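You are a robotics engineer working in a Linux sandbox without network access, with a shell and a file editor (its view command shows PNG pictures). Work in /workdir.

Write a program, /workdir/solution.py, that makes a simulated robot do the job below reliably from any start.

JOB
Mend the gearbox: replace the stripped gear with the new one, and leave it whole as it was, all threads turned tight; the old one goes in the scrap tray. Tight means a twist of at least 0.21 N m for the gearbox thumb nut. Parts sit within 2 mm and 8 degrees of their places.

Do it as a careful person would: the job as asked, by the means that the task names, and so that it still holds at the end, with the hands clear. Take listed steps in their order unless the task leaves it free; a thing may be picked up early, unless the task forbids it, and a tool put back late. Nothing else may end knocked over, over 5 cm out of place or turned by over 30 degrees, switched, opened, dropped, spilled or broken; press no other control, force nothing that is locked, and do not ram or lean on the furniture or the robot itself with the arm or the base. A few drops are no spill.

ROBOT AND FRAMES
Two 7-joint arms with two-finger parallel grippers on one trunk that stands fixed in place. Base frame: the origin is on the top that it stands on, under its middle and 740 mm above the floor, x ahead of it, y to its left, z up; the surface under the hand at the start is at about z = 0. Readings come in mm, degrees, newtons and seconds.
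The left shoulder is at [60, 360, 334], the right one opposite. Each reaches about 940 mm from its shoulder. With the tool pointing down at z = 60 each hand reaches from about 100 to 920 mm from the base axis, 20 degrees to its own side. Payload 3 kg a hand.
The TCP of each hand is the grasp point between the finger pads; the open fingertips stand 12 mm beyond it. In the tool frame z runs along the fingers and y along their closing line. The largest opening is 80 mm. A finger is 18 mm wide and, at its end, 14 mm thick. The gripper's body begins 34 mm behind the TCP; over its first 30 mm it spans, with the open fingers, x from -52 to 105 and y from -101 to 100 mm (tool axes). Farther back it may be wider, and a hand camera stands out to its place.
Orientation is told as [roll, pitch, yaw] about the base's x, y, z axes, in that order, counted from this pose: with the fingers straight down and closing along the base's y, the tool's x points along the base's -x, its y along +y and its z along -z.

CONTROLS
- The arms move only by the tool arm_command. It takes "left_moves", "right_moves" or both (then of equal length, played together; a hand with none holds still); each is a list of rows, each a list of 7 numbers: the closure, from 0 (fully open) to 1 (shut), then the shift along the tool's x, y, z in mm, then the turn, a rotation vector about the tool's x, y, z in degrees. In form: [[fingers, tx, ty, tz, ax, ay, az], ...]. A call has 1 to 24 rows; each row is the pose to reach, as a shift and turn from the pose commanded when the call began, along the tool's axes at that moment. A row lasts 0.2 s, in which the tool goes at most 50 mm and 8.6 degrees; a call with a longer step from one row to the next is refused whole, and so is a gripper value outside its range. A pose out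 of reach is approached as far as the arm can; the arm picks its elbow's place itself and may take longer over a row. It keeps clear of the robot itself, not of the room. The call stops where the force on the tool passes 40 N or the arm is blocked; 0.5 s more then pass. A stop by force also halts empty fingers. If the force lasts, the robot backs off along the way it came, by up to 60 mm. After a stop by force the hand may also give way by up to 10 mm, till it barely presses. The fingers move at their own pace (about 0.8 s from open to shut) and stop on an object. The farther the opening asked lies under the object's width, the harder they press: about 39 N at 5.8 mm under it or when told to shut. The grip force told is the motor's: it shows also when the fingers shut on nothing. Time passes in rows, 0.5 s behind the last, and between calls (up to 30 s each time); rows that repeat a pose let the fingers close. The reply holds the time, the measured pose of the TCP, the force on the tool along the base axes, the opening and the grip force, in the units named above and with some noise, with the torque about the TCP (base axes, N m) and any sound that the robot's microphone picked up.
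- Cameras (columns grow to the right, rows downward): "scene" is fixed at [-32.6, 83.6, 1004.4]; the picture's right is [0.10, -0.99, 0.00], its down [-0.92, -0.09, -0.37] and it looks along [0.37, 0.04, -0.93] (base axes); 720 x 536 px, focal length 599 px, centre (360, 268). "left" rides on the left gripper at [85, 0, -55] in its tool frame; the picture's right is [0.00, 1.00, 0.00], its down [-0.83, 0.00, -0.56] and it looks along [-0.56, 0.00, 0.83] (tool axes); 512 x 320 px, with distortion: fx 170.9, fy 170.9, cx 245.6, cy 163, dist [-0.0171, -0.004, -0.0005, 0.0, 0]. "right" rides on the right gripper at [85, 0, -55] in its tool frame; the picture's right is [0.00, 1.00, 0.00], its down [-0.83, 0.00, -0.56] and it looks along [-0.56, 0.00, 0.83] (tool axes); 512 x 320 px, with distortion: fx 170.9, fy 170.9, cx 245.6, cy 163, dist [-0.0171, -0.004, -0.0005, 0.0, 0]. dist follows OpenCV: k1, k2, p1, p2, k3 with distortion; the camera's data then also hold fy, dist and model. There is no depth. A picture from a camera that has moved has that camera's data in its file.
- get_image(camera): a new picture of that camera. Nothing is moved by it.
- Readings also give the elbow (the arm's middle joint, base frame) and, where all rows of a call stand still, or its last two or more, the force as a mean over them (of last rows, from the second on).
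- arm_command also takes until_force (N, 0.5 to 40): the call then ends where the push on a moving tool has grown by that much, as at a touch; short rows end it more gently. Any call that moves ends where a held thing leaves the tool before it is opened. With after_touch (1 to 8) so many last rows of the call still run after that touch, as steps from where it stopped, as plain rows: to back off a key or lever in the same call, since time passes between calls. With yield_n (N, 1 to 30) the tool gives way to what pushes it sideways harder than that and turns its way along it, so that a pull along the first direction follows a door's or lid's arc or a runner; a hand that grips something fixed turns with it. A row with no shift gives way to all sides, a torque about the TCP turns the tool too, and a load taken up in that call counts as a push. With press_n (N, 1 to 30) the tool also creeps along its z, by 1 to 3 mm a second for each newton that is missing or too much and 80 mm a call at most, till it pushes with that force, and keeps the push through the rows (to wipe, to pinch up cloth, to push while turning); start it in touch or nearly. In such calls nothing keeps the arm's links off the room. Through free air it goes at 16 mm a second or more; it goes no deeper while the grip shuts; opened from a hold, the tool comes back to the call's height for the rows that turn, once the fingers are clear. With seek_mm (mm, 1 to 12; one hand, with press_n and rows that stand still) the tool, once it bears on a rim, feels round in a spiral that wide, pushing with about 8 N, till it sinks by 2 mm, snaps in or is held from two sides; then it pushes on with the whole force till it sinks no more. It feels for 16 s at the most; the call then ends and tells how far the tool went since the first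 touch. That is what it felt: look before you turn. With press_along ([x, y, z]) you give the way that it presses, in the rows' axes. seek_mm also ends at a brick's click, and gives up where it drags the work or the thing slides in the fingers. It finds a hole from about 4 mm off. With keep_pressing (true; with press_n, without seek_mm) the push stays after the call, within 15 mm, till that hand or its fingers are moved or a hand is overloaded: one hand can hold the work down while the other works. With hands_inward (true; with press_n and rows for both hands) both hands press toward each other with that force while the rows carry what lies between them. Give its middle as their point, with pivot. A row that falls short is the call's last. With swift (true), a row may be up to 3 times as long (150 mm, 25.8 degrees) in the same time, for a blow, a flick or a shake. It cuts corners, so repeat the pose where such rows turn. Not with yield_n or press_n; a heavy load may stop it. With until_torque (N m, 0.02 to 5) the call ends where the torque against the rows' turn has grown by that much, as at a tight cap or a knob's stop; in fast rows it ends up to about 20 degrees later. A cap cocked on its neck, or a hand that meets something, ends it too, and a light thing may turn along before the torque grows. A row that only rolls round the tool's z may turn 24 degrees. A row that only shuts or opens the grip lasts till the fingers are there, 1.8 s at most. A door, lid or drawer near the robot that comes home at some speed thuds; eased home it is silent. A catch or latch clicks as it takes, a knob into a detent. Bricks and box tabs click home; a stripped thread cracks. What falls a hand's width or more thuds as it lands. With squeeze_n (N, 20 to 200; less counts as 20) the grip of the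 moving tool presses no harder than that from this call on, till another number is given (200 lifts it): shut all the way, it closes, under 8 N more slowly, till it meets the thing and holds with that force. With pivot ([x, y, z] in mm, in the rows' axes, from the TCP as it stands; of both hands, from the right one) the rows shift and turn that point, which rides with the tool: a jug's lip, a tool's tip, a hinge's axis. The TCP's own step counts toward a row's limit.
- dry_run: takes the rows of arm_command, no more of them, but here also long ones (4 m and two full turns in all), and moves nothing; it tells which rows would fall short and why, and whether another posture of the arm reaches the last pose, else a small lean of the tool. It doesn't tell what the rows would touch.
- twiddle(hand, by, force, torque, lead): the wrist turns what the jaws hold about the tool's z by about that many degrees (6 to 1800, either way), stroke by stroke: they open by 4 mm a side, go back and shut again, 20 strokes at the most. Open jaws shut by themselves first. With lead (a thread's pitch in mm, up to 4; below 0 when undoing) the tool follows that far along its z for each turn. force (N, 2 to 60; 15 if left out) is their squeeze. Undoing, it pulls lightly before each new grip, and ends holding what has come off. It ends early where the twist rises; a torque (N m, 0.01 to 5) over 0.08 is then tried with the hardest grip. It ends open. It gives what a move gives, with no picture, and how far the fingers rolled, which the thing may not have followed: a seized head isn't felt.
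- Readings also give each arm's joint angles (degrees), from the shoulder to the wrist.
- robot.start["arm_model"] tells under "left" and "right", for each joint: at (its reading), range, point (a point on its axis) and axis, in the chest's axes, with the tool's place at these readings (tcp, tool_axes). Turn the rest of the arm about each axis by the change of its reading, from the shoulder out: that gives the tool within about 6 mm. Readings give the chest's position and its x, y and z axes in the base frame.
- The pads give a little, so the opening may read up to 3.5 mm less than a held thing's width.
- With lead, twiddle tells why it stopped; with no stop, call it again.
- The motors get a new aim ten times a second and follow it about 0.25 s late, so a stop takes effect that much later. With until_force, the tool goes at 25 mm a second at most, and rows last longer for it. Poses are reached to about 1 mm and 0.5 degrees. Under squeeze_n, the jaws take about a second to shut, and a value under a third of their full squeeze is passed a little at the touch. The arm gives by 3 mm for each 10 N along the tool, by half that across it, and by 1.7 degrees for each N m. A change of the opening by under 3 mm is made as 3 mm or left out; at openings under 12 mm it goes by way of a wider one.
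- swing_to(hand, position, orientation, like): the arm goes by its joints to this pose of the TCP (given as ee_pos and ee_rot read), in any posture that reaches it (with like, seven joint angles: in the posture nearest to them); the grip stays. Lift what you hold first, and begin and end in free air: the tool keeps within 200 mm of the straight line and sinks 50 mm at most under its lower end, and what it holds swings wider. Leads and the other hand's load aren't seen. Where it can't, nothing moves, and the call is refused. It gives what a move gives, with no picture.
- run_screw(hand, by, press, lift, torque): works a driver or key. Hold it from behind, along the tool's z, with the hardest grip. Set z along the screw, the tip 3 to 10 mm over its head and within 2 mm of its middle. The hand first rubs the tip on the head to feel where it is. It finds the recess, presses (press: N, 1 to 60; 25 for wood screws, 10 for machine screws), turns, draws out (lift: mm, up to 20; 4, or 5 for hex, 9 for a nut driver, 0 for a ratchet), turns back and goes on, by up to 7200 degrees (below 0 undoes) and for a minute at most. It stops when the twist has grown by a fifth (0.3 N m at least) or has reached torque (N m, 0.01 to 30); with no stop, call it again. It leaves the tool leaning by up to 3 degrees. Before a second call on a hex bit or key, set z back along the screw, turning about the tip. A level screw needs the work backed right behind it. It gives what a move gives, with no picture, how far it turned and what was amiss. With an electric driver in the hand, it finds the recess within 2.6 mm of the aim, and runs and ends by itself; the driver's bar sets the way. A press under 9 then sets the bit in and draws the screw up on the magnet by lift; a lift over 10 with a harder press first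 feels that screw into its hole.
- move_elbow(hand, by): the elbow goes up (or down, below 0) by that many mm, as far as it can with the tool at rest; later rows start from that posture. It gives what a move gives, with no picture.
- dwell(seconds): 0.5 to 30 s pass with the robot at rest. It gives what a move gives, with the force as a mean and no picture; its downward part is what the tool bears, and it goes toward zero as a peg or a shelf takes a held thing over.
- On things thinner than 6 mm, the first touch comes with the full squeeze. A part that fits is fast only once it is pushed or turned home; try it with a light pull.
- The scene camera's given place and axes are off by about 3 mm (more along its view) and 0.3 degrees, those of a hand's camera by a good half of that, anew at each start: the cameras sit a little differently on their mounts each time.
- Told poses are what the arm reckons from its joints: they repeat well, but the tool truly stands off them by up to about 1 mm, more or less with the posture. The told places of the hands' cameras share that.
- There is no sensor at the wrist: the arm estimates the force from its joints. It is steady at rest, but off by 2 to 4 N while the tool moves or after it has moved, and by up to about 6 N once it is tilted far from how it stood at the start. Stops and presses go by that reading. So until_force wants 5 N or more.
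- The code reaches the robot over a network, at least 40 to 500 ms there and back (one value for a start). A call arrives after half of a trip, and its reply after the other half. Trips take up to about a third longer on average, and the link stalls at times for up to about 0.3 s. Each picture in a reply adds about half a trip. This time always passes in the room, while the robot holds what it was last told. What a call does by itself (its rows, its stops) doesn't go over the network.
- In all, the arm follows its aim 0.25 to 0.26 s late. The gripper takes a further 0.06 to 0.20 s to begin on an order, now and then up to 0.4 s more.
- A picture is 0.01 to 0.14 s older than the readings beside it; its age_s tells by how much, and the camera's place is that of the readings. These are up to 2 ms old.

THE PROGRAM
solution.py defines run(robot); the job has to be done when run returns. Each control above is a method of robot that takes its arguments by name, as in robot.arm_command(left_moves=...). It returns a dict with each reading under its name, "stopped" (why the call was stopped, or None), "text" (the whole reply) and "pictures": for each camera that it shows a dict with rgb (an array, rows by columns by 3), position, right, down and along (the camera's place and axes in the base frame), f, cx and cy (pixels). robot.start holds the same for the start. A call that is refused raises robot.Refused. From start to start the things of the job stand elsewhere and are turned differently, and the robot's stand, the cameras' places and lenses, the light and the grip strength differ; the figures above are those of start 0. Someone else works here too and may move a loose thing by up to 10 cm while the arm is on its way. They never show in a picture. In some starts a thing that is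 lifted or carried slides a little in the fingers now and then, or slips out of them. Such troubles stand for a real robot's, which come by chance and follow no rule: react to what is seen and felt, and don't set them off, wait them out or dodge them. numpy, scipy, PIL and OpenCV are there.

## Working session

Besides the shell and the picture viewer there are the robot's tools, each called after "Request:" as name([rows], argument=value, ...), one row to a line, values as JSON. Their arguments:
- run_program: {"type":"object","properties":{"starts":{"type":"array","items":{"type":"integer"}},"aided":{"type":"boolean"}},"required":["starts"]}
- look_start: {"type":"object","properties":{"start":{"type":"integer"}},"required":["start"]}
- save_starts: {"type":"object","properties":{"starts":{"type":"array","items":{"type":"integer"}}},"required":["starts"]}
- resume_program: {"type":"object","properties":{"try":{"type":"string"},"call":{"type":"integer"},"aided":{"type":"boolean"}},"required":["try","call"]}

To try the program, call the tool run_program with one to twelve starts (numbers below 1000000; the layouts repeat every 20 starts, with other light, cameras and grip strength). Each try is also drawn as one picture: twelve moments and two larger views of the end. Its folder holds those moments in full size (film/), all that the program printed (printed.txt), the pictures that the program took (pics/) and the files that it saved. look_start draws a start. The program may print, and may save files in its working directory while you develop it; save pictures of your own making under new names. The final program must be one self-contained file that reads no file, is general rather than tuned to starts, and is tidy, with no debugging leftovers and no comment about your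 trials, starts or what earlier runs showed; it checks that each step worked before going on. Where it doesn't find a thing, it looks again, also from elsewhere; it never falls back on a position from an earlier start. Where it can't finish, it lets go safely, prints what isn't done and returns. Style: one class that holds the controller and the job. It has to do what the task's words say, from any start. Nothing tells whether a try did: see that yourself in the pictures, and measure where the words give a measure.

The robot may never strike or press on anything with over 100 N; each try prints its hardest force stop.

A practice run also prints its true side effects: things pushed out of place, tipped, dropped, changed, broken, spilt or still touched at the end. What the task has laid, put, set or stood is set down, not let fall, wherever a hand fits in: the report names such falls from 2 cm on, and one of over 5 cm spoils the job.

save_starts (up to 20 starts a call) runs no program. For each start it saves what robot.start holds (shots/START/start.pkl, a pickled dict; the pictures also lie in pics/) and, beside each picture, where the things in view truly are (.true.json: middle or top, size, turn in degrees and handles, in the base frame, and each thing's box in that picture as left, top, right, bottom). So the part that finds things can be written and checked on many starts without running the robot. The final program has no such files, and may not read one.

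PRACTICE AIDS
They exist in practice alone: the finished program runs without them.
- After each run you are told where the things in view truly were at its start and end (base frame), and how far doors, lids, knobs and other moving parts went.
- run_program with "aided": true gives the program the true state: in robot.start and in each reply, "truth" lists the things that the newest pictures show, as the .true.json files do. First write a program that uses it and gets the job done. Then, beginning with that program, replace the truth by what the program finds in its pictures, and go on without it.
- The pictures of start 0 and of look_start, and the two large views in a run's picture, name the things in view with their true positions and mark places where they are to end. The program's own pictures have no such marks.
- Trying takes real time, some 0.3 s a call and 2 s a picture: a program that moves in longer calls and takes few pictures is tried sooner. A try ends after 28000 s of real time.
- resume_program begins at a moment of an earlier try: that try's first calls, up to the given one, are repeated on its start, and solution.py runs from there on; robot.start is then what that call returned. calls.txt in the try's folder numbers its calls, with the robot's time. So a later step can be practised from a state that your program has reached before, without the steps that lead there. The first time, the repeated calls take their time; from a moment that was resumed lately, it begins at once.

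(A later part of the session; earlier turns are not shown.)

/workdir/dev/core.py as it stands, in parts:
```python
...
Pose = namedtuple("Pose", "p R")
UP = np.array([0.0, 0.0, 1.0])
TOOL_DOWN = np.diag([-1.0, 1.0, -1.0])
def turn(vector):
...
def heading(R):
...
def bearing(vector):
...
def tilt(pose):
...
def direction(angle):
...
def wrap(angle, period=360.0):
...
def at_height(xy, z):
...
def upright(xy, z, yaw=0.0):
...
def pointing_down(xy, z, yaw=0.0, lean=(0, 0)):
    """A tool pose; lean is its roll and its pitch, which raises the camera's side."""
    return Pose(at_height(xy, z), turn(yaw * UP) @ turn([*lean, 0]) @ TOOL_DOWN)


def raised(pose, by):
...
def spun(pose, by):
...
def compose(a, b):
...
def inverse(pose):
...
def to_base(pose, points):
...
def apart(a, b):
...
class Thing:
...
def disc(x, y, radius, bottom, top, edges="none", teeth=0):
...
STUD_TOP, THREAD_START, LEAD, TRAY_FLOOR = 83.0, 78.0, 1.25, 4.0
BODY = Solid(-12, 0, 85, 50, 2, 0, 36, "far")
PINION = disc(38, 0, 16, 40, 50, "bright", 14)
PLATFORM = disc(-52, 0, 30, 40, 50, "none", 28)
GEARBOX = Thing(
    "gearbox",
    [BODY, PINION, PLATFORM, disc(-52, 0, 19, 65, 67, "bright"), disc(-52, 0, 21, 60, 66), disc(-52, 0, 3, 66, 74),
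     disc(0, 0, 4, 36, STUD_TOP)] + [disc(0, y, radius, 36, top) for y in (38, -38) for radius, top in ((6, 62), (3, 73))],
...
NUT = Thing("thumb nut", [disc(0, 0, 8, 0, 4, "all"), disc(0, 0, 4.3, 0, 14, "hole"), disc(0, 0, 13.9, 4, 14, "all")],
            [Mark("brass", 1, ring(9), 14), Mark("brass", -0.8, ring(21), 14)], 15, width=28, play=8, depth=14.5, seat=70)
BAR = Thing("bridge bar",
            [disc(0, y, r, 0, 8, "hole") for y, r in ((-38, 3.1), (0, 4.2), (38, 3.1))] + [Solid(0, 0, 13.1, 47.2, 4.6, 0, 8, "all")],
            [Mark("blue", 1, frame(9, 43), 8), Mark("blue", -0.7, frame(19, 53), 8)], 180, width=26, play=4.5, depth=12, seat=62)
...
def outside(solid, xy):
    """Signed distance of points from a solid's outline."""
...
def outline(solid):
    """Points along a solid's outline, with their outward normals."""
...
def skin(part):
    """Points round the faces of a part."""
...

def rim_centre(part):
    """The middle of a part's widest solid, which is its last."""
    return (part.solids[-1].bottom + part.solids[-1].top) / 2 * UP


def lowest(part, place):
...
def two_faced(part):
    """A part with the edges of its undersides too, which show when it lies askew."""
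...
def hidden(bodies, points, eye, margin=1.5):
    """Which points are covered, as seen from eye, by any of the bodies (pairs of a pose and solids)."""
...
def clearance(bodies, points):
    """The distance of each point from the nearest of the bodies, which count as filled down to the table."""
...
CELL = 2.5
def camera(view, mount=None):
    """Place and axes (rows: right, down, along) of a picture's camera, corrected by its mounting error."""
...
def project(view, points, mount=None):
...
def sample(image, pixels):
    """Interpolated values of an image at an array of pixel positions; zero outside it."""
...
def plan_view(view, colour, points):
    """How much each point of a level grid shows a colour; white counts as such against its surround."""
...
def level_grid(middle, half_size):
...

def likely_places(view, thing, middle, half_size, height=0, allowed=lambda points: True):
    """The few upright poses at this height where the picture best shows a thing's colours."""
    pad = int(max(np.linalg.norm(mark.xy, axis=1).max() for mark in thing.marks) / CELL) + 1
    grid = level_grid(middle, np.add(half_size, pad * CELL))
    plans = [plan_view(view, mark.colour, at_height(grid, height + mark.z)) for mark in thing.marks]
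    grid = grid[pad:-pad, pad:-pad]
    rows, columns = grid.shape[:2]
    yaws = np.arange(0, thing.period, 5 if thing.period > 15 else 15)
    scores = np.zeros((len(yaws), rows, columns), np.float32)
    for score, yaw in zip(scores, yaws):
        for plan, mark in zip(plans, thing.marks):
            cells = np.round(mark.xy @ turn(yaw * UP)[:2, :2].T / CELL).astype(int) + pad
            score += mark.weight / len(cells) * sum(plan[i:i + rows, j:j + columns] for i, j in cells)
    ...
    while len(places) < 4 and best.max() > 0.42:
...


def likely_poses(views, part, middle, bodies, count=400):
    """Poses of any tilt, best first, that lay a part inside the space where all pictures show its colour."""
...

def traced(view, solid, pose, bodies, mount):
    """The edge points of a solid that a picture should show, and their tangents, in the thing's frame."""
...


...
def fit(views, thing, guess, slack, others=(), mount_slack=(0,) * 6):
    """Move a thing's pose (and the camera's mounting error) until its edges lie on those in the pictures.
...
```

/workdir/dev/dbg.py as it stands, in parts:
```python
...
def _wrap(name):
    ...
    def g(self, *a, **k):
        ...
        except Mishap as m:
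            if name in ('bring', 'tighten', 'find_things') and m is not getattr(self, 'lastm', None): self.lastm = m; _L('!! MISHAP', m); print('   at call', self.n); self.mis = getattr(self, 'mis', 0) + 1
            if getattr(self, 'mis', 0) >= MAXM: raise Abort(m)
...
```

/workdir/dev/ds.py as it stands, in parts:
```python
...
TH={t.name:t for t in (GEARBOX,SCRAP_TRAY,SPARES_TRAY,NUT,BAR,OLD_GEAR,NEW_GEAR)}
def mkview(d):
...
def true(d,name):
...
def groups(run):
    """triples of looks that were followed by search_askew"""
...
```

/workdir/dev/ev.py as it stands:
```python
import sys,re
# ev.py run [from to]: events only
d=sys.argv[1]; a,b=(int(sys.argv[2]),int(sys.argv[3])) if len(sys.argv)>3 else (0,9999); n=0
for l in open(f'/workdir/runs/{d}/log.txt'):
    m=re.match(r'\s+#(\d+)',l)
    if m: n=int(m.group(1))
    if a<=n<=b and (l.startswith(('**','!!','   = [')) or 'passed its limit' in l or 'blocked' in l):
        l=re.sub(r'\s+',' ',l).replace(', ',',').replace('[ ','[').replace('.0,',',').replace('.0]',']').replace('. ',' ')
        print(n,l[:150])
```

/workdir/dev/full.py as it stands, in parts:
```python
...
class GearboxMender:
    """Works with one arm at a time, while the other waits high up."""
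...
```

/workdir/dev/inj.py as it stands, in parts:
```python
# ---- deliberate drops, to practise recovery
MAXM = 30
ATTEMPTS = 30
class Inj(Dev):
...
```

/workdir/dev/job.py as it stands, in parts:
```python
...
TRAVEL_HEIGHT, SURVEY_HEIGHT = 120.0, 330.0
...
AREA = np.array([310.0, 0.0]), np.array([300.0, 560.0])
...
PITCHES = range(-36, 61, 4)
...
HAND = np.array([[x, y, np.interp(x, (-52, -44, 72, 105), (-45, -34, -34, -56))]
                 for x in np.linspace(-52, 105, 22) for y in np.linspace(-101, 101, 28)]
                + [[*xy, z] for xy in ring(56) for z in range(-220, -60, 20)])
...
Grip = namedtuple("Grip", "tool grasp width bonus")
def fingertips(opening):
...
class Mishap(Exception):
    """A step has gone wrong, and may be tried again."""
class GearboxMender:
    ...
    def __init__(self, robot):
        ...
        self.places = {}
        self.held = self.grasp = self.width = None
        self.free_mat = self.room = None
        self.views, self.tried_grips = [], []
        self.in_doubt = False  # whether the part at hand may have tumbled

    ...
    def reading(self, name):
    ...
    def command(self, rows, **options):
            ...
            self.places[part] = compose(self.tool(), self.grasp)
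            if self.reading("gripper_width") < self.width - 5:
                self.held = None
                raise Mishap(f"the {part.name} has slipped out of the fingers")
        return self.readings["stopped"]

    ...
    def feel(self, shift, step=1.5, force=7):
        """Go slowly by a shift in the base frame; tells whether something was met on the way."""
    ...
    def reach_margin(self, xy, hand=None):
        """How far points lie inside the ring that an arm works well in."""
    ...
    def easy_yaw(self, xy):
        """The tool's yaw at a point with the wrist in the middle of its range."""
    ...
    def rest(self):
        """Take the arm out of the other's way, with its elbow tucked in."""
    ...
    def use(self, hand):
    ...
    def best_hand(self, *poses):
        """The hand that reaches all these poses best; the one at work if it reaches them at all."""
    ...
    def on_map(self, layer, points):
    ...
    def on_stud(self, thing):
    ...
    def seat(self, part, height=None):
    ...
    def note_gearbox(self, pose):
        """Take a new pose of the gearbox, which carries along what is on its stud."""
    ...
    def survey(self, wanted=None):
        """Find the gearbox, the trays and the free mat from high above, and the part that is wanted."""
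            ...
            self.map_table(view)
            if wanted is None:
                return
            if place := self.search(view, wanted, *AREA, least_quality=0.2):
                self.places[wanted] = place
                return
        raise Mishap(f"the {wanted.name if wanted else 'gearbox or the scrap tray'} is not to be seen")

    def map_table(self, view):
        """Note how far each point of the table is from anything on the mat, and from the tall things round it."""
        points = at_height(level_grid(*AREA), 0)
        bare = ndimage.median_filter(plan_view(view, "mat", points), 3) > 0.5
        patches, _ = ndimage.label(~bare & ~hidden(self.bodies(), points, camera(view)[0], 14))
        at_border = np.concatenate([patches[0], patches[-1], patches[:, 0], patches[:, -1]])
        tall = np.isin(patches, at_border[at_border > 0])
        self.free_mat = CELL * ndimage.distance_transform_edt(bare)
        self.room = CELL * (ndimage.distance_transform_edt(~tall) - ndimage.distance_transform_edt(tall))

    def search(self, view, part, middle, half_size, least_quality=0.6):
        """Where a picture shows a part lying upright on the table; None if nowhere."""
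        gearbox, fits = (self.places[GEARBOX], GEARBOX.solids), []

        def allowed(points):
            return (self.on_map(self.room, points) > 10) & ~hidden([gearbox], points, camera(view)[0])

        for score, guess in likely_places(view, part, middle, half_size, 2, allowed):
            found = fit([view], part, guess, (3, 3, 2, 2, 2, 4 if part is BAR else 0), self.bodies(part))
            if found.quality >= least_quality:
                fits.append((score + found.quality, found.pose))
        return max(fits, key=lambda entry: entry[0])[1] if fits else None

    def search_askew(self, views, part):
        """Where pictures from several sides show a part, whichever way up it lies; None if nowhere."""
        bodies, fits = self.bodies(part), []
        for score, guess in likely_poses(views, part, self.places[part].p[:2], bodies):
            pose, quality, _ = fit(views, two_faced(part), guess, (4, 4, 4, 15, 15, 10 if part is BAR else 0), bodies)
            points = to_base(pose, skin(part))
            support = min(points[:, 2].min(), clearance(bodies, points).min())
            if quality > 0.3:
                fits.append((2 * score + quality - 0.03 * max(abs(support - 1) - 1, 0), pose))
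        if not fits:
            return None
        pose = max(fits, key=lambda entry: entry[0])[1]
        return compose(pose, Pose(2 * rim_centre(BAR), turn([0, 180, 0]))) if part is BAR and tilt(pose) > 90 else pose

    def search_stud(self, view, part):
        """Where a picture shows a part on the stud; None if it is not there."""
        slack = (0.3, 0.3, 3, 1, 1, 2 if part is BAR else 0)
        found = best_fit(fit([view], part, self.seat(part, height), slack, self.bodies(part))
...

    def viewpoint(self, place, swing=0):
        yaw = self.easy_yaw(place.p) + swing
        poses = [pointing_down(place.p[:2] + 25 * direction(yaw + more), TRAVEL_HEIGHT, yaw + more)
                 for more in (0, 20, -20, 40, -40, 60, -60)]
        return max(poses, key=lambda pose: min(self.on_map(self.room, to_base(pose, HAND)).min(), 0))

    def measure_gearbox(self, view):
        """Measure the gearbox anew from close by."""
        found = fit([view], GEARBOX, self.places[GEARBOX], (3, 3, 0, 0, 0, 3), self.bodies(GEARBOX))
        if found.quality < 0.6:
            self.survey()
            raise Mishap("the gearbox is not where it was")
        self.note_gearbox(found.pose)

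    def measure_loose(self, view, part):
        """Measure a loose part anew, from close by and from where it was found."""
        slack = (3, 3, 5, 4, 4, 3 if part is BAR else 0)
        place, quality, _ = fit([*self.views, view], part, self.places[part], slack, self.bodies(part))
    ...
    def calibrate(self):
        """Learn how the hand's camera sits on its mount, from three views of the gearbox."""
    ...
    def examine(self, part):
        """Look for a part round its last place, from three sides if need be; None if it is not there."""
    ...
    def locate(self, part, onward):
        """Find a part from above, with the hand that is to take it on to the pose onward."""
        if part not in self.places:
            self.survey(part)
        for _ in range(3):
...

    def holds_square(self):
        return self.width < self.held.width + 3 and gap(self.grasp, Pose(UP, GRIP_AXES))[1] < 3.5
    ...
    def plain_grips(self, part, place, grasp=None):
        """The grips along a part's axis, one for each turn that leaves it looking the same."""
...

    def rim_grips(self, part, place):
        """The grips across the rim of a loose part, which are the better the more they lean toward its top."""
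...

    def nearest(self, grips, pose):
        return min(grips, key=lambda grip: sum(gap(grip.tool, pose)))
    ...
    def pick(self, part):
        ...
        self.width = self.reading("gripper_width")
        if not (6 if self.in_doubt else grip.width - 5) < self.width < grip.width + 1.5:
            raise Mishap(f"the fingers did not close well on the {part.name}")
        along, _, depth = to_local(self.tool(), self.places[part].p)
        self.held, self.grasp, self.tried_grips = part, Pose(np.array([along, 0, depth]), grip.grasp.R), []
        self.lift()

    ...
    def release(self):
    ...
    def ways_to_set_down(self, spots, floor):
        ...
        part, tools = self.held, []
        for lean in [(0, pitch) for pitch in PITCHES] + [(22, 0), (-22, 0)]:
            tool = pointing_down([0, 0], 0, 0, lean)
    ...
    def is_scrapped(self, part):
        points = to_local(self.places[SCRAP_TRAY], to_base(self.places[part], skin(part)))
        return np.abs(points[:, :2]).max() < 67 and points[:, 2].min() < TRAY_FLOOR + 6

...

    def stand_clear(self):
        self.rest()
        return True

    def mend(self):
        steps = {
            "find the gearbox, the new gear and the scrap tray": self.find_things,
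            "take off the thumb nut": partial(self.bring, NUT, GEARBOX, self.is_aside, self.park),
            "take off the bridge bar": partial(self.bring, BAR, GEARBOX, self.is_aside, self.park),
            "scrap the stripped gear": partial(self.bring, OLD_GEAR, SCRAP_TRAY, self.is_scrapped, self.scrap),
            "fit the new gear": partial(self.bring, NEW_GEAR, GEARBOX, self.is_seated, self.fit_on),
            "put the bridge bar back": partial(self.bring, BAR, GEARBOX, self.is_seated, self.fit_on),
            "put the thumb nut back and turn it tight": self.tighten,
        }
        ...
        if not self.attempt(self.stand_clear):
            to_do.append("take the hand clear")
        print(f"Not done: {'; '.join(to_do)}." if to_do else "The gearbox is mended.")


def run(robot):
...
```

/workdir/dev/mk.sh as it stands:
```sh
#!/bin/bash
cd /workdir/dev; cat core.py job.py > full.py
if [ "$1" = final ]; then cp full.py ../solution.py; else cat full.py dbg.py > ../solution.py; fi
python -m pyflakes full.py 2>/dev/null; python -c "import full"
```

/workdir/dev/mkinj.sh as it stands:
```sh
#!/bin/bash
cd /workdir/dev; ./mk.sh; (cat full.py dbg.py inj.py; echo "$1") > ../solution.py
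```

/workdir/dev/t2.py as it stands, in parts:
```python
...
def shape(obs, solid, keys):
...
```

```bash
cd /workdir/dev && cp core.py core_v18.py && cp job.py job_v18.py && python - <<'E'
import re
s=open('core.py').read()
a=s.index('def likely_poses'); b=s.index('def traced')
new='''def colour_space(view, part, cells, gearbox):
    """For points in space, from 1 where a picture shows a part's colour to -1 where it shows another."""
    shown = np.stack([plan_view(view, part.marks[0].colour, cells[:, :, k]) for k in range(cells.shape[2])], 2)
    trust = view["clear"].copy()
    for wheel in (PINION, PLATFORM, CORK) if part is not BAR else ():
        rim = outline(wheel._replace(teeth=0))[0]
        pixels = project(view, to_base(gearbox, np.concatenate([at_height(rim, wheel.bottom), at_height(rim, wheel.top)])))
        cv2.fillConvexPoly(trust, cv2.convexHull(pixels.round().astype(np.int32)), 0.25)
    return (2 * shown - 1) * sample(trust, project(view, cells))


def likely_poses(views, part, cells, spaces, count=300):
    """Poses of any tilt, best first, in which a part covers most of its colour and least of others in all pictures."""
    centre, (points, normals) = rim_centre(part), facets(part)

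    def rate(p, R):
        index = np.moveaxis(p[:, None] + (points - centre) @ R.transpose(0, 2, 1) - cells[0, 0, 0], -1, 0) / CELL
        total = 0
        for view, space in zip(views, spaces):
            sight = camera(view)[0] - p
            facing = np.einsum("pi,pij->pj", sight / np.linalg.norm(sight, axis=1, keepdims=True), R) @ normals.T
            total += (facing.clip(0) * ndimage.map_coordinates(space, index, order=1, cval=-1)).mean(1)
        return 4 * total / len(views)

    random, dense = np.random.default_rng(0), ndimage.gaussian_filter(np.mean(spaces, 0), 1.5)
    p, R = random.choice(cells[dense >= dense.max() - 0.5], count), turn(random.normal(0, 180, (count, 3)))
    scores = rate(p, R)
    for size in np.linspace(1, 0.1, 80):
        new_p, new_R = p + random.normal(0, 5 * size, (count, 3)), turn(random.normal(0, 20 * size, (count, 3))) @ R
        new_scores = rate(new_p, new_R)
        better = new_scores > scores
        p[better], R[better], scores[better] = new_p[better], new_R[better], new_scores[better]
    poses = []
    while len(poses) < 6 and scores.max() > 0:
        k = scores.argmax()
        poses.append((scores[k], Pose(p[k] - R[k] @ centre, R[k])))
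        scores[(np.linalg.norm(p - p[k], axis=1) < 12) & (R[:, :, 2] @ R[k, :, 2] > 0.85)] = 0
    return poses


'''
s=s[:a]+new+s[b:]
s=s.replace('''def rim_centre(part):''','''def facets(part, count=250):
    """Points scattered evenly over a part, with their outward normals."""
    def distance(points):
        xy, z = points[..., :2], points[..., 2]
        solids = [np.maximum(outside(solid, xy), np.maximum(solid.bottom - z, z - solid.top))
                  for solid in part.solids if solid.edges != "hole"]
        return np.max([np.min(solids, 0)] + [-outside(solid, xy) for solid in part.solids if solid.edges == "hole"], 0)

    points = np.random.default_rng(0).uniform(skin(part).min(0) - 1, skin(part).max(0) + 1, (40 * count, 3))
    points = points[np.abs(distance(points) + 0.7) < 0.4][:count]
    return points, distance(points[:, None] + np.eye(3) / 2) - distance(points[:, None] - np.eye(3) / 2)


def rim_centre(part):''')
s=s.replace('''GEARBOX = Thing(
    "gearbox",
    [BODY, PINION, PLATFORM, disc(-52, 0, 19, 65, 67, "bright"),''','''CORK = disc(-52, 0, 19, 65, 67, "bright")
GEARBOX = Thing(
    "gearbox",
    [BODY, PINION, PLATFORM, CORK,''')
open('core.py','w').write(s)
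E
./mk.sh; cat > t22.py <<'E'
from ds import *
import time
from multiprocessing import Pool
def cands(g,middle=None):
    run,name,ds=g; part=TH[name]; views=[mkview(d) for d in ds]; P={k:Pose(*v) for k,v in ds[-1]['places'].items()}
    bodies=[(p,TH[k].solids) for k,p in P.items() if k!=name]
    grid=level_grid(P[name].p[:2] if middle is None else middle,(130,130)); cells=np.stack([at_height(grid,z) for z in np.arange(-5,115,CELL)],2)
    t=time.time()
    solid=(clearance(bodies,cells)<-1)|(cells[...,2]<-1)
    spaces=[np.where(solid,-2,colour_space(v,part,cells,P['gearbox'])) for v in views]
    out=[]
    for sc,guess in likely_poses(views,part,cells,spaces):
        pose,q,_=fit(views,two_faced(part),guess,(4,4,4,15,15,10 if part is BAR else 0),bodies)
        pts=to_base(pose,skin(part)); sup=min(pts[:,2].min(),clearance(bodies,pts).min())
        out.append((sc,q,sup,guess,pose))
    T=next((true(d,name) for d in ds[::-1] if true(d,name)),None)
    return out,T,time.time()-t
def show(g,r,n=3):
    out,T,t=r; part=TH[g[1]]; mid=(part.solids[-1].top/2 if part in (NUT,BAR) else 11)*UP
    print(g[0],g[1],g[2][-1]['n'],T and (T['centre'],T['tilt']),'%.0fs'%t)
    for sc,q,sup,guess,pose in sorted(out,key=lambda o:-o[0]-o[1])[:n]: print('    sc %.2f q %.2f sup %.1f'%(sc,q,sup),'tilt %.0f -> %.0f'%(tilt(guess),tilt(pose)),to_base(pose,mid))
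if __name__=='__main__':
    G=groups('018_start0')[1:40:6]+groups('018_start3')+groups('018_start5')[:3]+groups('018_start13')[::5]
    with Pool(4) as p: R=p.map(cands,G)
    for g,r in zip(G,R): show(g,r)
E
nproc; python t22.py
```

```text
2
018_start0 thumb nut 66 ([171.0, 96.0, 7.0], 0) 8s
    sc 1.02 q 0.88 sup 0.1 tilt 22 -> 2 [171.   96.1   7.4]
    sc 1.08 q 0.49 sup 3.8 tilt 165 -> 178 [171.1  96.3  11.4]
    sc 1.11 q 0.34 sup 3.1 tilt 144 -> 139 [170.1  96.5  17.5]
018_start0 thumb nut 142 ([334.0, 230.0, 7.0], 0) 7s
    sc 1.07 q 0.83 sup 0.5 tilt 24 -> 1 [334.8 230.2   7.6]
    sc 1.15 q 0.38 sup 1.8 tilt 165 -> 151 [333.9 232.2  14.6]
    sc 1.14 q 0.34 sup 1.5 tilt 152 -> 148 [337.2 230.6  14.8]
018_start0 thumb nut 228 ([393.0, -337.0, 7.0], 0) 7s
    sc 1.01 q 0.93 sup -1.0 tilt 41 -> 5 [ 394.  -336.6    6.8]
    sc 1.02 q 0.91 sup -0.6 tilt 25 -> 4 [ 393.2 -336.8    6.9]
    sc 1.11 q 0.33 sup 1.8 tilt 153 -> 141 [ 394.9 -335.3   15.9]
018_start0 thumb nut 327 ([463.0, -350.0, 7.0], 0) 7s
    sc 1.06 q 0.88 sup -0.5 tilt 30 -> 3 [ 462.9 -350.3    6.9]
    sc 1.04 q 0.89 sup -1.4 tilt 48 -> 10 [ 464.2 -350.     6.9]
    sc 1.13 q 0.33 sup -4.8 tilt 149 -> 134 [ 462.3 -349.3   10.1]
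018_start0 thumb nut 401 ([429.0, -284.0, 7.0], 0) 8s
    sc 1.05 q 0.88 sup -0.4 tilt 19 -> 2 [ 429.  -284.3    6.8]
    sc 1.05 q 0.57 sup -3.1 tilt 59 -> 41 [ 432.2 -281.     8.3]
    sc 1.15 q 0.34 sup 1.6 tilt 154 -> 141 [ 430.9 -283.6   15.8]
018_start0 thumb nut 485 ([413.0, -376.0, 7.0], 0) 7s
    sc 1.04 q 0.84 sup 0.0 tilt 31 -> 4 [ 413.4 -376.3    7.5]
    sc 1.04 q 0.62 sup -1.6 tilt 55 -> 27 [ 416.5 -374.4    8.2]
    sc 1.13 q 0.35 sup 0.7 tilt 156 -> 145 [ 415.4 -377.8   14.4]
018_start0 thumb nut 563 ([332.0, 229.0, 7.0], 0) 7s
    sc 1.05 q 0.89 sup 0.1 tilt 24 -> 2 [332.2 228.4   7.3]
    sc 1.04 q 0.89 sup 0.1 tilt 27 -> 2 [332.3 228.3   7.3]
    sc 1.12 q 0.36 sup 1.8 tilt 161 -> 146 [334.4 229.4  15.3]
018_start3 thumb nut 59 ([191.0, 26.0, 77.0], 0) 7s
    sc 0.74 q 0.71 sup 0.2 tilt 12 -> 1 [191.1  26.   78.4]
    sc 0.76 q 0.34 sup -5.0 tilt 143 -> 130 [190.1  25.5  81.2]
    sc 0.78 q 0.30 sup -3.0 tilt 129 -> 129 [190.5  24.   83.2]
018_start5 thumb nut 59 ([478.0, -25.0, 14.0], 90) 8s
    sc 0.38 q 0.46 sup 2.0 tilt 83 -> 86 [479.3 -27.9  16. ]
    sc 0.35 q 0.46 sup 1.2 tilt 98 -> 99 [475.8 -23.9  15.9]
    sc 0.34 q 0.47 sup 11.9 tilt 66 -> 41 [472.8 -27.1  23.3]
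018_start5 thumb nut 65 ([478.0, -25.0, 14.0], 90) 8s
    sc 0.10 q 0.42 sup 40.8 tilt 79 -> 88 [418.1 -24.3  54.7]
    sc 0.20 q 0.31 sup -5.7 tilt 153 -> 150 [305.6  47.   55.5]
    sc 0.12 q 0.33 sup -6.0 tilt 43 -> 39 [303.8  47.6  56.2]
018_start5 thumb nut 78 ([478.0, -25.0, 14.0], 90) 8s
    sc 0.23 q 0.36 sup -2.3 tilt 165 -> 174 [305.1  50.1  52. ]
    sc 0.18 q 0.33 sup -8.7 tilt 142 -> 139 [304.6  47.7  53.7]
    sc 0.11 q 0.31 sup -7.2 tilt 49 -> 51 [307.1  46.3  56.3]
018_start13 thumb nut 58 ([277.0, 36.0, 7.0], 0) 8s
    sc 1.03 q 0.86 sup -0.8 tilt 14 -> 1 [277.6  37.    6.3]
    sc 1.13 q 0.49 sup 3.3 tilt 167 -> 179 [277.5  36.9  10.4]
    sc 1.12 q 0.36 sup -9.3 tilt 117 -> 102 [277.9  37.7   5.7]
018_start13 thumb nut 124 ([279.0, 118.0, 7.0], 0) 8s
    sc 1.08 q 0.87 sup -0.9 tilt 25 -> 1 [279.7 118.2   6.2]
    sc 1.14 q 0.35 sup -0.6 tilt 169 -> 145 [281.5 119.3  13.1]
    sc 1.15 q 0.32 sup -5.7 tilt 137 -> 126 [279.7 116.5   9.7]
018_start13 thumb nut 194 ([240.0, 90.0, 7.0], 0) 7s
    sc 1.08 q 0.87 sup -0.9 tilt 20 -> 1 [240.1  90.1   6.2]
    sc 1.06 q 0.88 sup -0.8 tilt 28 -> 0 [240.1  90.2   6.2]
    sc 1.15 q 0.36 sup 1.1 tilt 162 -> 149 [239.3  91.9  14.2]
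018_start13 thumb nut 272 ([238.0, 125.0, 7.0], 0) 8s
    sc 1.04 q 0.85 sup -0.9 tilt 22 -> 1 [238.7 125.    6.2]
    sc 1.12 q 0.37 sup 2.5 tilt 156 -> 145 [238.3 126.5  16.2]
    sc 1.12 q 0.34 sup -5.4 tilt 135 -> 126 [238.9 123.3   9.9]
018_start13 thumb nut 339 ([291.0, 114.0, 7.0], 0) 8s
    sc 1.09 q 0.87 sup -0.8 tilt 19 -> 2 [291.9 114.4   6.5]
    sc 1.15 q 0.37 sup 0.9 tilt 152 -> 144 [292.7 115.8  14.7]
    sc 1.15 q 0.37 sup -1.1 tilt 161 -> 146 [293.4 115.2  12.5]
018_start13 thumb nut 393 ([291.0, 114.0, 7.0], 0) 4s
    sc 1.05 q 0.92 sup -1.9 tilt 48 -> 8 [291.9 115.2   6.1]
    sc 1.09 q 0.88 sup -0.8 tilt 18 -> 0 [291.7 114.5   6.2]
    sc 1.15 q 0.36 sup 1.6 tilt 160 -> 148 [291.2 116.1  14.9]
018_start13 thumb nut 472 ([187.0, 45.0, 7.0], 0) 4s
    sc 1.06 q 0.88 sup -0.5 tilt 25 -> 1 [186.5  45.2   6.6]
    sc 1.14 q 0.48 sup 3.4 tilt 166 -> 180 [186.4  45.3  10.4]
    sc 1.13 q 0.36 sup -6.0 tilt 138 -> 124 [186.9  44.1   9.4]
018_start13 thumb nut 533 ([267.0, 121.0, 7.0], 0) 4s
    sc 1.07 q 0.85 sup -1.1 tilt 24 -> 1 [267.4 121.7   6. ]
    sc 1.06 q 0.85 sup -1.0 tilt 27 -> 1 [267.3 121.7   6. ]
    sc 1.14 q 0.32 sup -5.1 tilt 136 -> 127 [266.5 119.9  10.2]
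018_start13 thumb nut 601 ([222.0, -329.0, 14.0], 90) 3s
    sc 0.15 q 0.33 sup -9.2 tilt 148 -> 139 [322.1 -35.4  54.5]
    sc 0.04 q 0.36 sup -10.8 tilt 79 -> 85 [321.6 -41.4  52.4]
```

```bash
cd /workdir/dev && python ev.py 018_start13 470 630; python ev.py 018_start0 500 660 | grep -v "turn" ; python - <<'E'
from ds import *
for r in (0,13):
    for k,(run,name,ds) in enumerate(groups(f'018_start{r}')):
        t=next((true(d,name) for d in ds[::-1] if true(d,name)),None)
        if not t or t['tilt']: print(r,k,ds[-1]['n'],t, ds[-1]['places'][name][0])
E
```

```text
480  = [185.6 41.4 3.4] yaw 6.2 tilt 32.4 mid [187 44.9 9.3] TRUE [([187,45,7],0)] 
480  = [188.5 48.6 15.6] turn 42 lean [16.5 27 ] w 28 bonus 0 strain 3 of 68 
484 !! MISHAP the thumb nut is no longer where it was 
497  = [122.9 58.8 16.2] yaw -33.9 tilt 108.6 mid [128.9 61.5 14 ] TRUE [([132,62,7],0)] 
497  = [133.6 63.6 15.8] turn -68 lean [52 0.] w 28 bonus -193 strain 62 of 44 
504  = [270 120 14.7] turn -93 lean [-32 0.] w 27 bonus -65 strain 67 of 2160 
514  = [285.1 119.3 13 ] yaw -69.5 tilt 92.3 mid [278.3 121.2 12.7] TRUE [([278,121,14],90)] 
514  = [274.4 122.3 16 ] turn 86 lean [32 0.] w 28 bonus -201 strain 60 of 44 
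522  = [270 120 15.5] turn -93 lean [-32 0.] w 27 bonus -76 strain 67 of 2160 
533  = [271.4 132.5 10.3] yaw 85.1 tilt 86.5 mid [268.7 126.1 10.7] TRUE [([267,121,7],0)] 
533  = [268 124.2 14.8] turn -11 lean [0 0.] w 28 bonus -253 strain 1 of 44 
540  = [230 140 15.4] turn 22 lean [48 0.] w 27 bonus -118 strain 24 of 3120 
558  = [238.3 132.5 19.9] yaw -3.6 tilt 136.8 mid [237.5 127.8 14.8] TRUE [([237,125,7],0)] 
558  = [237.2 126.2 17.3] turn -1 lean [-4 0.] w 28 bonus -346 strain 0 of 44 
565  = [190 60 16.9] turn -10 lean [52 0.] w 27 bonus -235 strain 1 of 3840 
568 !! MISHAP the thumb nut has slipped out of the fingers 
583  = [182 32.5 4 ] yaw 6.7 tilt 31.0 mid [182.1 36.1 10 ] TRUE [([183,36,7],0)] 
583  = [182.2 40 16.4] turn 57 lean [18.2 24.2] w 28 bonus 0 strain 6 of 68 
591 ** DROP thumb nut [10.2 -6.9] 40 
594 !! MISHAP the thumb nut has slipped out of the fingers 
607  = [320.6 -33.4 57.9] yaw 114.8 tilt 175.1 mid [320.3 -34 50.9] TRUE [([222,-329,14],90)] 
607  = [322.3 -32 59.4] turn -18 lean [48 0.] w 28 bonus -354 strain 2 of 600 
613 !! MISHAP the fingers did not close well on the thumb nut 
620  = [321.1 -33 56.8] yaw 113.7 tilt 175.0 mid [320.7 -33.5 49.8] TRUE [([222,-329,14],90)] 
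620  = [322 -32.3 58.5] turn -18 lean [28 0.] w 28 bonus -394 strain 1 of 600 
626 !! MISHAP the fingers did not close well on the thumb nut 
510  = [420 -300.8 9.9] yaw -2.9 tilt 80.6 mid [417.6 -307.3 11 ] TRUE [([416,-311,7],0)] 
519 !! MISHAP the thumb nut has slipped out of the fingers 
534  = [430.8 -374.7 3.9] yaw 1.5 tilt 46.5 mid [434.7 -371.4 8.7] TRUE [([436,-370,7],0)] 
552  = [321.4 228 12.7] yaw 18.2 tilt 84.9 mid [328.3 228.4 13.3] TRUE [([332,229,7],0)] 
557 !! MISHAP the fingers met something beside the thumb nut 
571  = [322 232.1 12.2] yaw 1.1 tilt 88.1 mid [328.7 230.2 12.5] TRUE [([332,229,7],0)] 
579 !! MISHAP the fingers met something beside the thumb nut 
585  = [325.6 221.2 18 ] yaw 68.8 tilt 111.5 mid [330.2 225.8 15.4] TRUE [([332,229,7],0)] 
602  = [442.2 -300.2 11.2] yaw -157.8 tilt 90.1 mid [435.6 -302.5 11.2] TRUE [([431,-304,7],0)] 
619  = [390.8 -348.2 9.7] yaw 142.9 tilt 78.8 mid [393.1 -341.8 11 ] TRUE [([394,-337,7],0)] 
639  = [435.4 -295.8 20.1] yaw -151.8 tilt 134.2 mid [432.1 -299.6 15.3] TRUE [([430,-301,7],0)] 
13 34 514 {'name': 'gearbox thumb nut', 'centre': [278.0, 121.0, 14.0], 'size': [28.0, 28.0, 14.0], 'yaw': 75.0, 'tilt': 90, 'foot_top_z': [-3.0, 31.0]} [268.5 120.5   5. ]
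13 40 601 {'name': 'gearbox thumb nut', 'centre': [222.0, -329.0, 14.0], 'size': [28.0, 28.0, 14.0], 'yaw': -124.0, 'tilt': 90, 'foot_top_z': [-2.0, 30.0]} [309.5 -94.5 118.1]
13 41 607 {'name': 'gearbox thumb nut', 'centre': [222.0, -329.0, 14.0], 'size': [28.0, 28.0, 14.0], 'yaw': -124.0, 'tilt': 90, 'foot_top_z': [-2.0, 30.0]} [320.4 -33.6  57. ]
13 42 620 {'name': 'gearbox thumb nut', 'centre': [222.0, -329.0, 14.0], 'size': [28.0, 28.0, 14.0], 'yaw': -124.0, 'tilt': 90, 'foot_top_z': [-2.0, 30.0]} [320.6 -33.4  57.9]
```

```bash
cd /workdir/dev && python - <<'E'
s=open('core.py').read()
s=s.replace('''    return Pose(at_height(xy, z), turn(yaw * UP) @ turn([*lean, 0]) @ TOOL_DOWN)''','''    return Pose(at_height(xy, z), Rotation.from_euler("ZXY", [yaw, *lean], degrees=True).as_matrix() @ TOOL_DOWN)''')
s=s.replace('''def colour_space(view, part, cells, gearbox):
    """For points in space, from 1 where a picture shows a part's colour to -1 where it shows another."""
    shown = np.stack([plan_view(view, part.marks[0].colour, cells[:, :, k]) for k in range(cells.shape[2])], 2)
    trust = view["clear"].copy()
''','''def colour_space(view, part, cells, gearbox):
    """For stacked level grids, from 1 where a picture shows a part's colour to -1 where it shows another.

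    The gearbox's own wheels have like colours, so what is seen on them counts less."""
    shown = np.stack([plan_view(view, part.marks[0].colour, cells[:, :, k]) for k in range(cells.shape[2])], 2)
    trust = view["clear"].copy()
''')
open('core.py','w').write(s)

s=open('job.py').read()
def rep(a,b,n=1):
    global s
    assert s.count(a)==n,(s.count(a),a)
    s=s.replace(a,b)
def between(a,b,new):
    global s
    i=s.index(a); j=s.index(b,i); s=s[:i]+new+s[j:]
rep('''        self.held = self.grasp = self.width = None
        self.free_mat = self.room = None
        self.views, self.tried_grips = [], []
''','''        self.held = self.grasp = self.width = self.dropped = None
        self.free_mat, self.room, self.open_table = None, -np.inf, -np.inf
        self.views, self.tried_grips, self.searched = [], [], []
''')
rep('''                self.held = None
                raise Mishap(f"the {part.name} has slipped''','''                self.held, self.dropped = None, part
                raise Mishap(f"the {part.name} has slipped''')
rep('''            if wanted is None:
                return
            if place := self.search(view, wanted, *AREA, least_quality=0.2):
                self.places[wanted] = place
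                return
        raise''','''            if wanted is None:
                return
            if place := next((lead for lead in self.leads(view, wanted) if not self.was_searched(lead)), None):
                self.places[wanted] = place
                return
        self.searched = []
        raise''')
between('    def map_table(self, view):','    def search_stud','''    def map_table(self, view):
        """Note how far each point is from anything on the mat, from things foreign to the job and from the tall ones."""
        points = at_height(level_grid(*AREA), 0)
        bare = ndimage.median_filter(plan_view(view, "mat", points), 3) > 0.5
        foreign = ~bare & ~ndimage.binary_fill_holes(hidden(self.bodies(), points, camera(view)[0], 14))
        patches, _ = ndimage.label(foreign)
        at_border = np.concatenate([patches[0], patches[-1], patches[:, 0], patches[:, -1]])
        self.free_mat = distance_from(~bare)
        self.open_table = np.maximum(self.open_table, distance_from(foreign))
        self.room = np.maximum(self.room, distance_from(foreign & np.isin(patches, at_border)))

    def was_searched(self, place):
        return any(apart(place, other) < 40 for other in self.searched)

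    def leads(self, view, part):
        """The places where a picture from high above suggests a part, the likeliest first."""
        if place := self.search(view, part, *AREA, least_quality=0.2):
            yield place
        grid = level_grid(*AREA)
        shown = colour_space(view, part, at_height(grid, 10)[:, :, None], self.places[GEARBOX])[..., 0]
        shown = ndimage.gaussian_filter(shown, part.solids[-1].half_x / 4 / CELL) * (self.open_table > 0)
        for xy in grid[shown > 0.2][np.argsort(-shown[shown > 0.2])]:
            yield upright(xy, 0)
        if part in self.places:
            yield self.seat(part)

    def search(self, view, part, middle, half_size, least_quality=0.6):
        """Where a picture shows a part lying upright on the table; None if nowhere."""
        gearbox, fits = (self.places[GEARBOX], GEARBOX.solids), []

        def allowed(points):
            free = self.on_map(self.open_table if self.in_doubt else self.room, points) > 5
            return free & ~hidden([gearbox], points, camera(view)[0])

        for score, guess in likely_places(view, part, middle, half_size, 2, allowed):
            found = fit([view], part, guess, (3, 3, 2, 2, 2, 4 if part is BAR else 0), self.bodies(part))
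            if found.quality >= least_quality:
                fits.append((score + found.quality, found.pose))
        return max(fits, key=lambda entry: entry[0])[1] if fits else None

    def search_askew(self, views, part):
        """Where pictures from several sides show a part, whichever way up it lies; None if nowhere."""
        bodies, grid = self.bodies(part), level_grid(self.places[part].p[:2], (130, 130))
        cells = np.stack([at_height(grid, z) for z in np.arange(-5, 115, CELL)], 2)
        taken = (clearance(bodies, cells) < -1) | (cells[..., 2] < -1) | (self.on_map(self.room, cells) < -20)
        spaces = [np.where(taken, -2, colour_space(view, part, cells, self.places[GEARBOX])) for view in views]
        best, best_merit = None, 0.52
        for score, pose in likely_poses(views, part, cells, spaces):
            for _ in range(2):
                pose, quality, _ = fit(views, two_faced(part), pose, (4, 4, 4, 15, 15, 10 if part is BAR else 0), bodies)
            points = to_base(pose, skin(part))
            support = min(points[:, 2].min(), clearance(bodies, points).min())
            merit = quality + 0.5 * score - 0.03 * max(abs(support - 1) - 2, 0)
            if merit > best_merit:
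                best, best_merit = pose, merit
        if best and part is BAR and tilt(best) > 90:
            return compose(best, Pose(2 * rim_centre(BAR), turn([0, 180, 0])))
        return best

''')
between('    def viewpoint(self','    def measure_loose','''    def viewpoint(self, place, swing=0):
        """A pose from which the camera sees a place, drawn back from tall things as far as need be."""
        yaw, inward = self.easy_yaw(place.p) + swing, direction(bearing(self.places[GEARBOX].p - place.p))
        poses = [pointing_down(place.p[:2] + 25 * direction(yaw) + back * inward, TRAVEL_HEIGHT, yaw)
                 for back in range(0, 150, 15)]
        return max(poses, key=lambda pose: min(self.on_map(self.room, to_base(pose, HAND)).min(), 0))

    def measure_gearbox(self, view):
        """Measure the gearbox anew from close by, unless a fallen part may be covering it."""
        found = fit([view], GEARBOX, self.places[GEARBOX], (3, 3, 0, 0, 0, 3), self.bodies(GEARBOX))
        if found.quality >= 0.6:
            self.note_gearbox(found.pose)
        elif not self.in_doubt:
            self.survey()
            raise Mishap("the gearbox is not where it was")

''')
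between('        if part not in self.places:\n            self.survey(part)','    def holds_square','''        for _ in range(6):
            if self.was_searched(self.places[part]):
                self.survey(part)
            hand, margin = self.best_hand(self.places[part], onward)
            self.use(hand if margin >= 0 else self.best_hand(self.places[part])[0])
            if self.hand not in self.mounts and self.reach_margin(self.places[GEARBOX].p) >= 0:
                self.calibrate()
            last = self.places[part]
            self.searched.append(last)
            if place := self.examine(part):
                change = heading(place.R.T @ last.R)
                self.places[part] = spun(place, change - wrap(change, part.period))
                if apart(place, last) < 40:
                    self.in_doubt, self.searched = tilt(place) > 5, []
                    return
        raise Mishap(f"the {part.name} was not found")

''')
between('    def rim_grips','    def nearest(self','''    def other_grips(self, part, place):
        """The grips across a loose part's rim or faces, which are the better the more they lean toward its top."""
        foot, thickness, grips = lowest(part, place), skin(part)[:, 2].max(), []
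        if part is BAR:
            diameters = [place.R[:, 0]]
        elif 8 < tilt(place) < 172:
            diameters = [np.cross(UP, place.R[:, 2])]
        else:
            diameters = at_height(direction(np.arange(0, 180, 15)), 0)
        spans = [(axis, 2 * part.solids[-1].half_x, rim_centre(part)) for axis in diameters]
        for (axis, width, centre), way, pitch in product([*spans, (place.R[:, 2], thickness, thickness / 2 * UP)], (1, -1), PITCHES):
            centre, roll = to_base(place, centre), way * np.degrees(np.arcsin(axis[2] / np.linalg.norm(axis)))
            tool = pointing_down(centre[:2], centre[2], bearing(way * axis) - 90, (np.clip(roll, -30, 30), pitch))
            tool = compose(tool, Pose(-4 * UP, np.eye(3)))
            tool = raised(tool, max(foot + 2 - to_base(tool, fingertips(width))[:, 2].min(), 0))
            if abs(roll) < 50 and to_base(tool, HAND)[:, 2].min() > min(foot, TRAY_FLOOR) + 2:
                grasp = compose(inverse(tool), place)
                grips.append(Grip(tool, grasp, width, -80 - 2 * (180 - tilt(grasp))))
        return grips

    def ways_to_grip(self, part):
        place = self.places[part]
        plain = self.plain_grips(part, place) if tilt(place) < 35 else []
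        return plain if self.on_stud(part) else plain + self.other_grips(part, place)

''')
rep('''        if not (6 if self.in_doubt else grip.width - 5) < self.width < grip.width + 1.5:''','''        if not (4 if self.in_doubt else grip.width - 5) < self.width < grip.width + (6 if self.in_doubt else 1.5):''')
rep('''            if self.reading("gripper_width") < self.width - 5:''','''            if self.reading("gripper_width") < max(self.width - 5, 2):''')
rep('''        self.held, self.grasp, self.tried_grips = part, Pose(np.array([along, 0, depth]), grip.grasp.R), []
''','''        self.held, self.grasp = part, Pose(np.array([along, grip.grasp.p[1], depth]), grip.grasp.R)
        self.dropped, self.tried_grips = None, []
''')
rep('''[(22, 0), (-22, 0)]''','''[(24, 0), (-24, 0)]''')
rep('''        return np.abs(points[:, :2]).max() < 67 and points[:, 2].min() < TRAY_FLOOR + 6''','''        return part is not self.dropped and np.abs(points[:, :2]).max() < 67 and points[:, 2].min() < TRAY_FLOOR + 6''')
rep('''    def stand_clear(self):
        self.rest()
        return True
''','''    def stand_clear(self):
        self.rest()
        return True

    def let_go(self):
        """Lower a part that could not be put anywhere until it touches, and leave it there."""
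        try:
            self.feel(-self.tool().p[2] * UP, step=5, force=10)
            self.release()
            self.rest()
        except Mishap as mishap:
            print(f"Giving up: {mishap}.")
''')
rep('''            to_do.append("take the hand clear")
''','''            to_do.append("take the hand clear")
        if self.held:
            self.let_go()
''')
open('job.py','w').write(s)
s=open('core.py').read()
s=s.replace('''def likely_places(''','''def distance_from(region):
    """Each grid point's distance from a region, below zero inside it."""
    return CELL * (ndimage.distance_transform_edt(~region) - ndimage.distance_transform_edt(region))


def likely_places(''')
open('core.py','w').write(s)
E
./mk.sh; grep -n "def locate" -A3 job.py
```

```text
376:    def locate(self, part, onward):
377-        """Find a part from above, with the hand that is to take it on to the pose onward."""
378-        for _ in range(6):
379-            if self.was_searched(self.places[part]):
```

```bash
cd /workdir/dev && cat > t23.py <<'E'
from ds import *
import full,time,sys
from multiprocessing import Pool
LOG=[]
_fit=full.fit
def fit2(*a,**k):
    r=_fit(*a,**k); LOG.append(r); return r
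full.fit=fit2
_lp=full.likely_poses
SC=[]
def lp(*a,**k):
    r=_lp(*a,**k); SC[:]=r; return r
full.likely_poses=lp
def stub(d):
    m=GearboxMender.__new__(GearboxMender); m.places={TH[k]:Pose(*v) for k,v in d['places'].items()}
    m.room=m.open_table=np.full(level_grid(*AREA).shape[:2],100.); m.hand=d['hand']; m.in_doubt=True; m.tried_grips=[]; m.held=None
    return m
def one(g):
    run,name,ds=g; part=TH[name]; m=stub(ds[-1]); t=time.time(); LOG.clear()
    p=m.search_askew([mkview(d) for d in ds],part)
    T=next((true(d,name) for d in ds[::-1] if true(d,name)),None); mid=skin(part)[:,2].max()/2*UP
    o=f"{run} {name} {ds[-1]['n']} T {T and (T['centre'],T['tilt'],T['yaw'])} -> "+(f"{to_base(p,mid)} tilt {tilt(p):.0f} ax {bearing(p.R[:,2]):.0f}" if p else 'None')+' %.0fs'%(time.time()-t)
    if V:
        for (sc,g0),f in zip(SC,LOG[1::2]): o+=f"\n      sc {sc:.2f} q {f.quality:.2f} tilt {tilt(g0):.0f}->{tilt(f.pose):.0f} {to_base(f.pose,mid)} low {lowest(part,f.pose):.1f}"
    return o
V='-v' in sys.argv
if __name__=='__main__':
    G=[]
    for a in sys.argv[1:]:
        if a=='-v': continue
        r,*ns=a.split(':'); G+=[g for g in groups(r) if not ns or str(g[2][-1]['n']) in ns]
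    with Pool(2) as p:
        for o in p.imap(one,G): print(o)
E
python t23.py -v 018_start13:514 018_start5:59:78 018_start3; python t23.py 018_start13:58:393:601:607 018_start0:228:327
```

```text
018_start13 thumb nut 514 T ([278.0, 121.0, 14.0], 90, 75.0) -> [278.3 121.2  12.7] tilt 92 ax 165 5s
      sc 0.81 q 0.74 tilt 95->92 [278.3 121.2  12.7] low -1.3
      sc 0.78 q 0.28 tilt 124->129 [277.1 120.6  14.9] low -0.3
      sc 0.76 q 0.61 tilt 101->91 [273.8 122.5  13. ] low -0.9
      sc 0.73 q 0.74 tilt 85->92 [278.4 121.2  12.7] low -1.4
      sc 0.73 q 0.32 tilt 150->145 [276.7 123.6  14.7] low 1.1
      sc 0.72 q 0.24 tilt 130->123 [277.3 123.5  17.9] low 2.4
018_start5 thumb nut 59 T ([478.0, -25.0, 14.0], 90, 2.0) -> [481.1 -27.3  14.3] tilt 84 ax 98 5s
      sc 0.41 q 0.32 tilt 81->91 [465.6 -31.5  22.6] low 8.6
      sc 0.38 q 0.49 tilt 83->84 [481.1 -27.3  14.3] low 0.2
      sc 0.35 q 0.46 tilt 98->99 [477.2 -23.5  14.2] low -0.5
      sc 0.34 q 0.49 tilt 66->41 [474.1 -28.2  22.2] low 10.9
      sc 0.33 q 0.39 tilt 68->66 [469.  -23.7  17. ] low 3.1
      sc 0.33 q 0.46 tilt 98->100 [477.7 -23.3  15.3] low 0.4
018_start5 thumb nut 78 T ([478.0, -25.0, 14.0], 90, 2.0) -> None 5s
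      sc 0.23 q 0.37 tilt 165->174 [305.   50.1  52. ] low 43.6
      sc 0.18 q 0.33 tilt 142->139 [304.7  47.7  53.6] low 39.2
      sc 0.12 q 0.31 tilt 54->58 [302.8  45.8  54.9] low 41.6
      sc 0.11 q 0.30 tilt 49->51 [307.1  46.3  56.1] low 43.5
      sc 0.09 q 0.35 tilt 25->30 [303.6  49.8  50.6] low 40.6
      sc 0.08 q 0.21 tilt 52->59 [420.6 -22.4  60.5] low 47.1
018_start3 thumb nut 59 T ([191.0, 26.0, 77.0], 0, -71.0) -> [191.1  26.   78.4] tilt 1 ax -123 5s
      sc 0.82 q 0.25 tilt 167->155 [191.9  29.4  82.7] low 70.4
      sc 0.78 q 0.28 tilt 129->121 [191.1  23.8  81.9] low 66.4
      sc 0.76 q 0.33 tilt 143->128 [190.1  25.4  81.1] low 65.8
      sc 0.74 q 0.71 tilt 12->1 [191.1  26.   78.4] low 71.3
      sc 0.73 q 0.30 tilt 150->147 [192.6  23.2  84.5] low 71.1
      sc 0.71 q 0.23 tilt 81->73 [189.4  23.4  84.5] low 70.4
018_start13 thumb nut 58 T ([277.0, 36.0, 7.0], 0, -109.0) -> [277.6  37.    6.3] tilt 1 ax -172 5s
018_start13 thumb nut 393 T ([291.0, 114.0, 7.0], 0, -149.0) -> [291.7 114.6   6.2] tilt 1 ax -135 5s
018_start13 thumb nut 601 T ([222.0, -329.0, 14.0], 90, -124.0) -> None 3s
018_start13 thumb nut 607 T ([222.0, -329.0, 14.0], 90, -124.0) -> None 4s
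018_start0 thumb nut 228 T ([393.0, -337.0, 7.0], 0, 61.0) -> [ 393.4 -336.7    6.8] tilt 2 ax 58 5s
018_start0 thumb nut 327 T ([463.0, -350.0, 7.0], 0, -32.0) -> [ 463.2 -350.2    6.8] tilt 0 ax -151 5s
```

```bash
cd /workdir/dev && sed -i 's/while len(poses) < 6 and/while len(poses) < 10 and/' core.py && sed -i 's/^MAXM = 30/MAXM = 18/; s/^ATTEMPTS = 30/ATTEMPTS = 18/' inj.py && sed -i "s/print('   at call', self.n); //" dbg.py && ./mkinj.sh "SEED=0; OVER=0.3; LEANS=[0,20,40,50]; BUDGET={NUT:2, BAR:2, OLD_GEAR:2, NEW_GEAR:2}"
```

```text
(no output)
```

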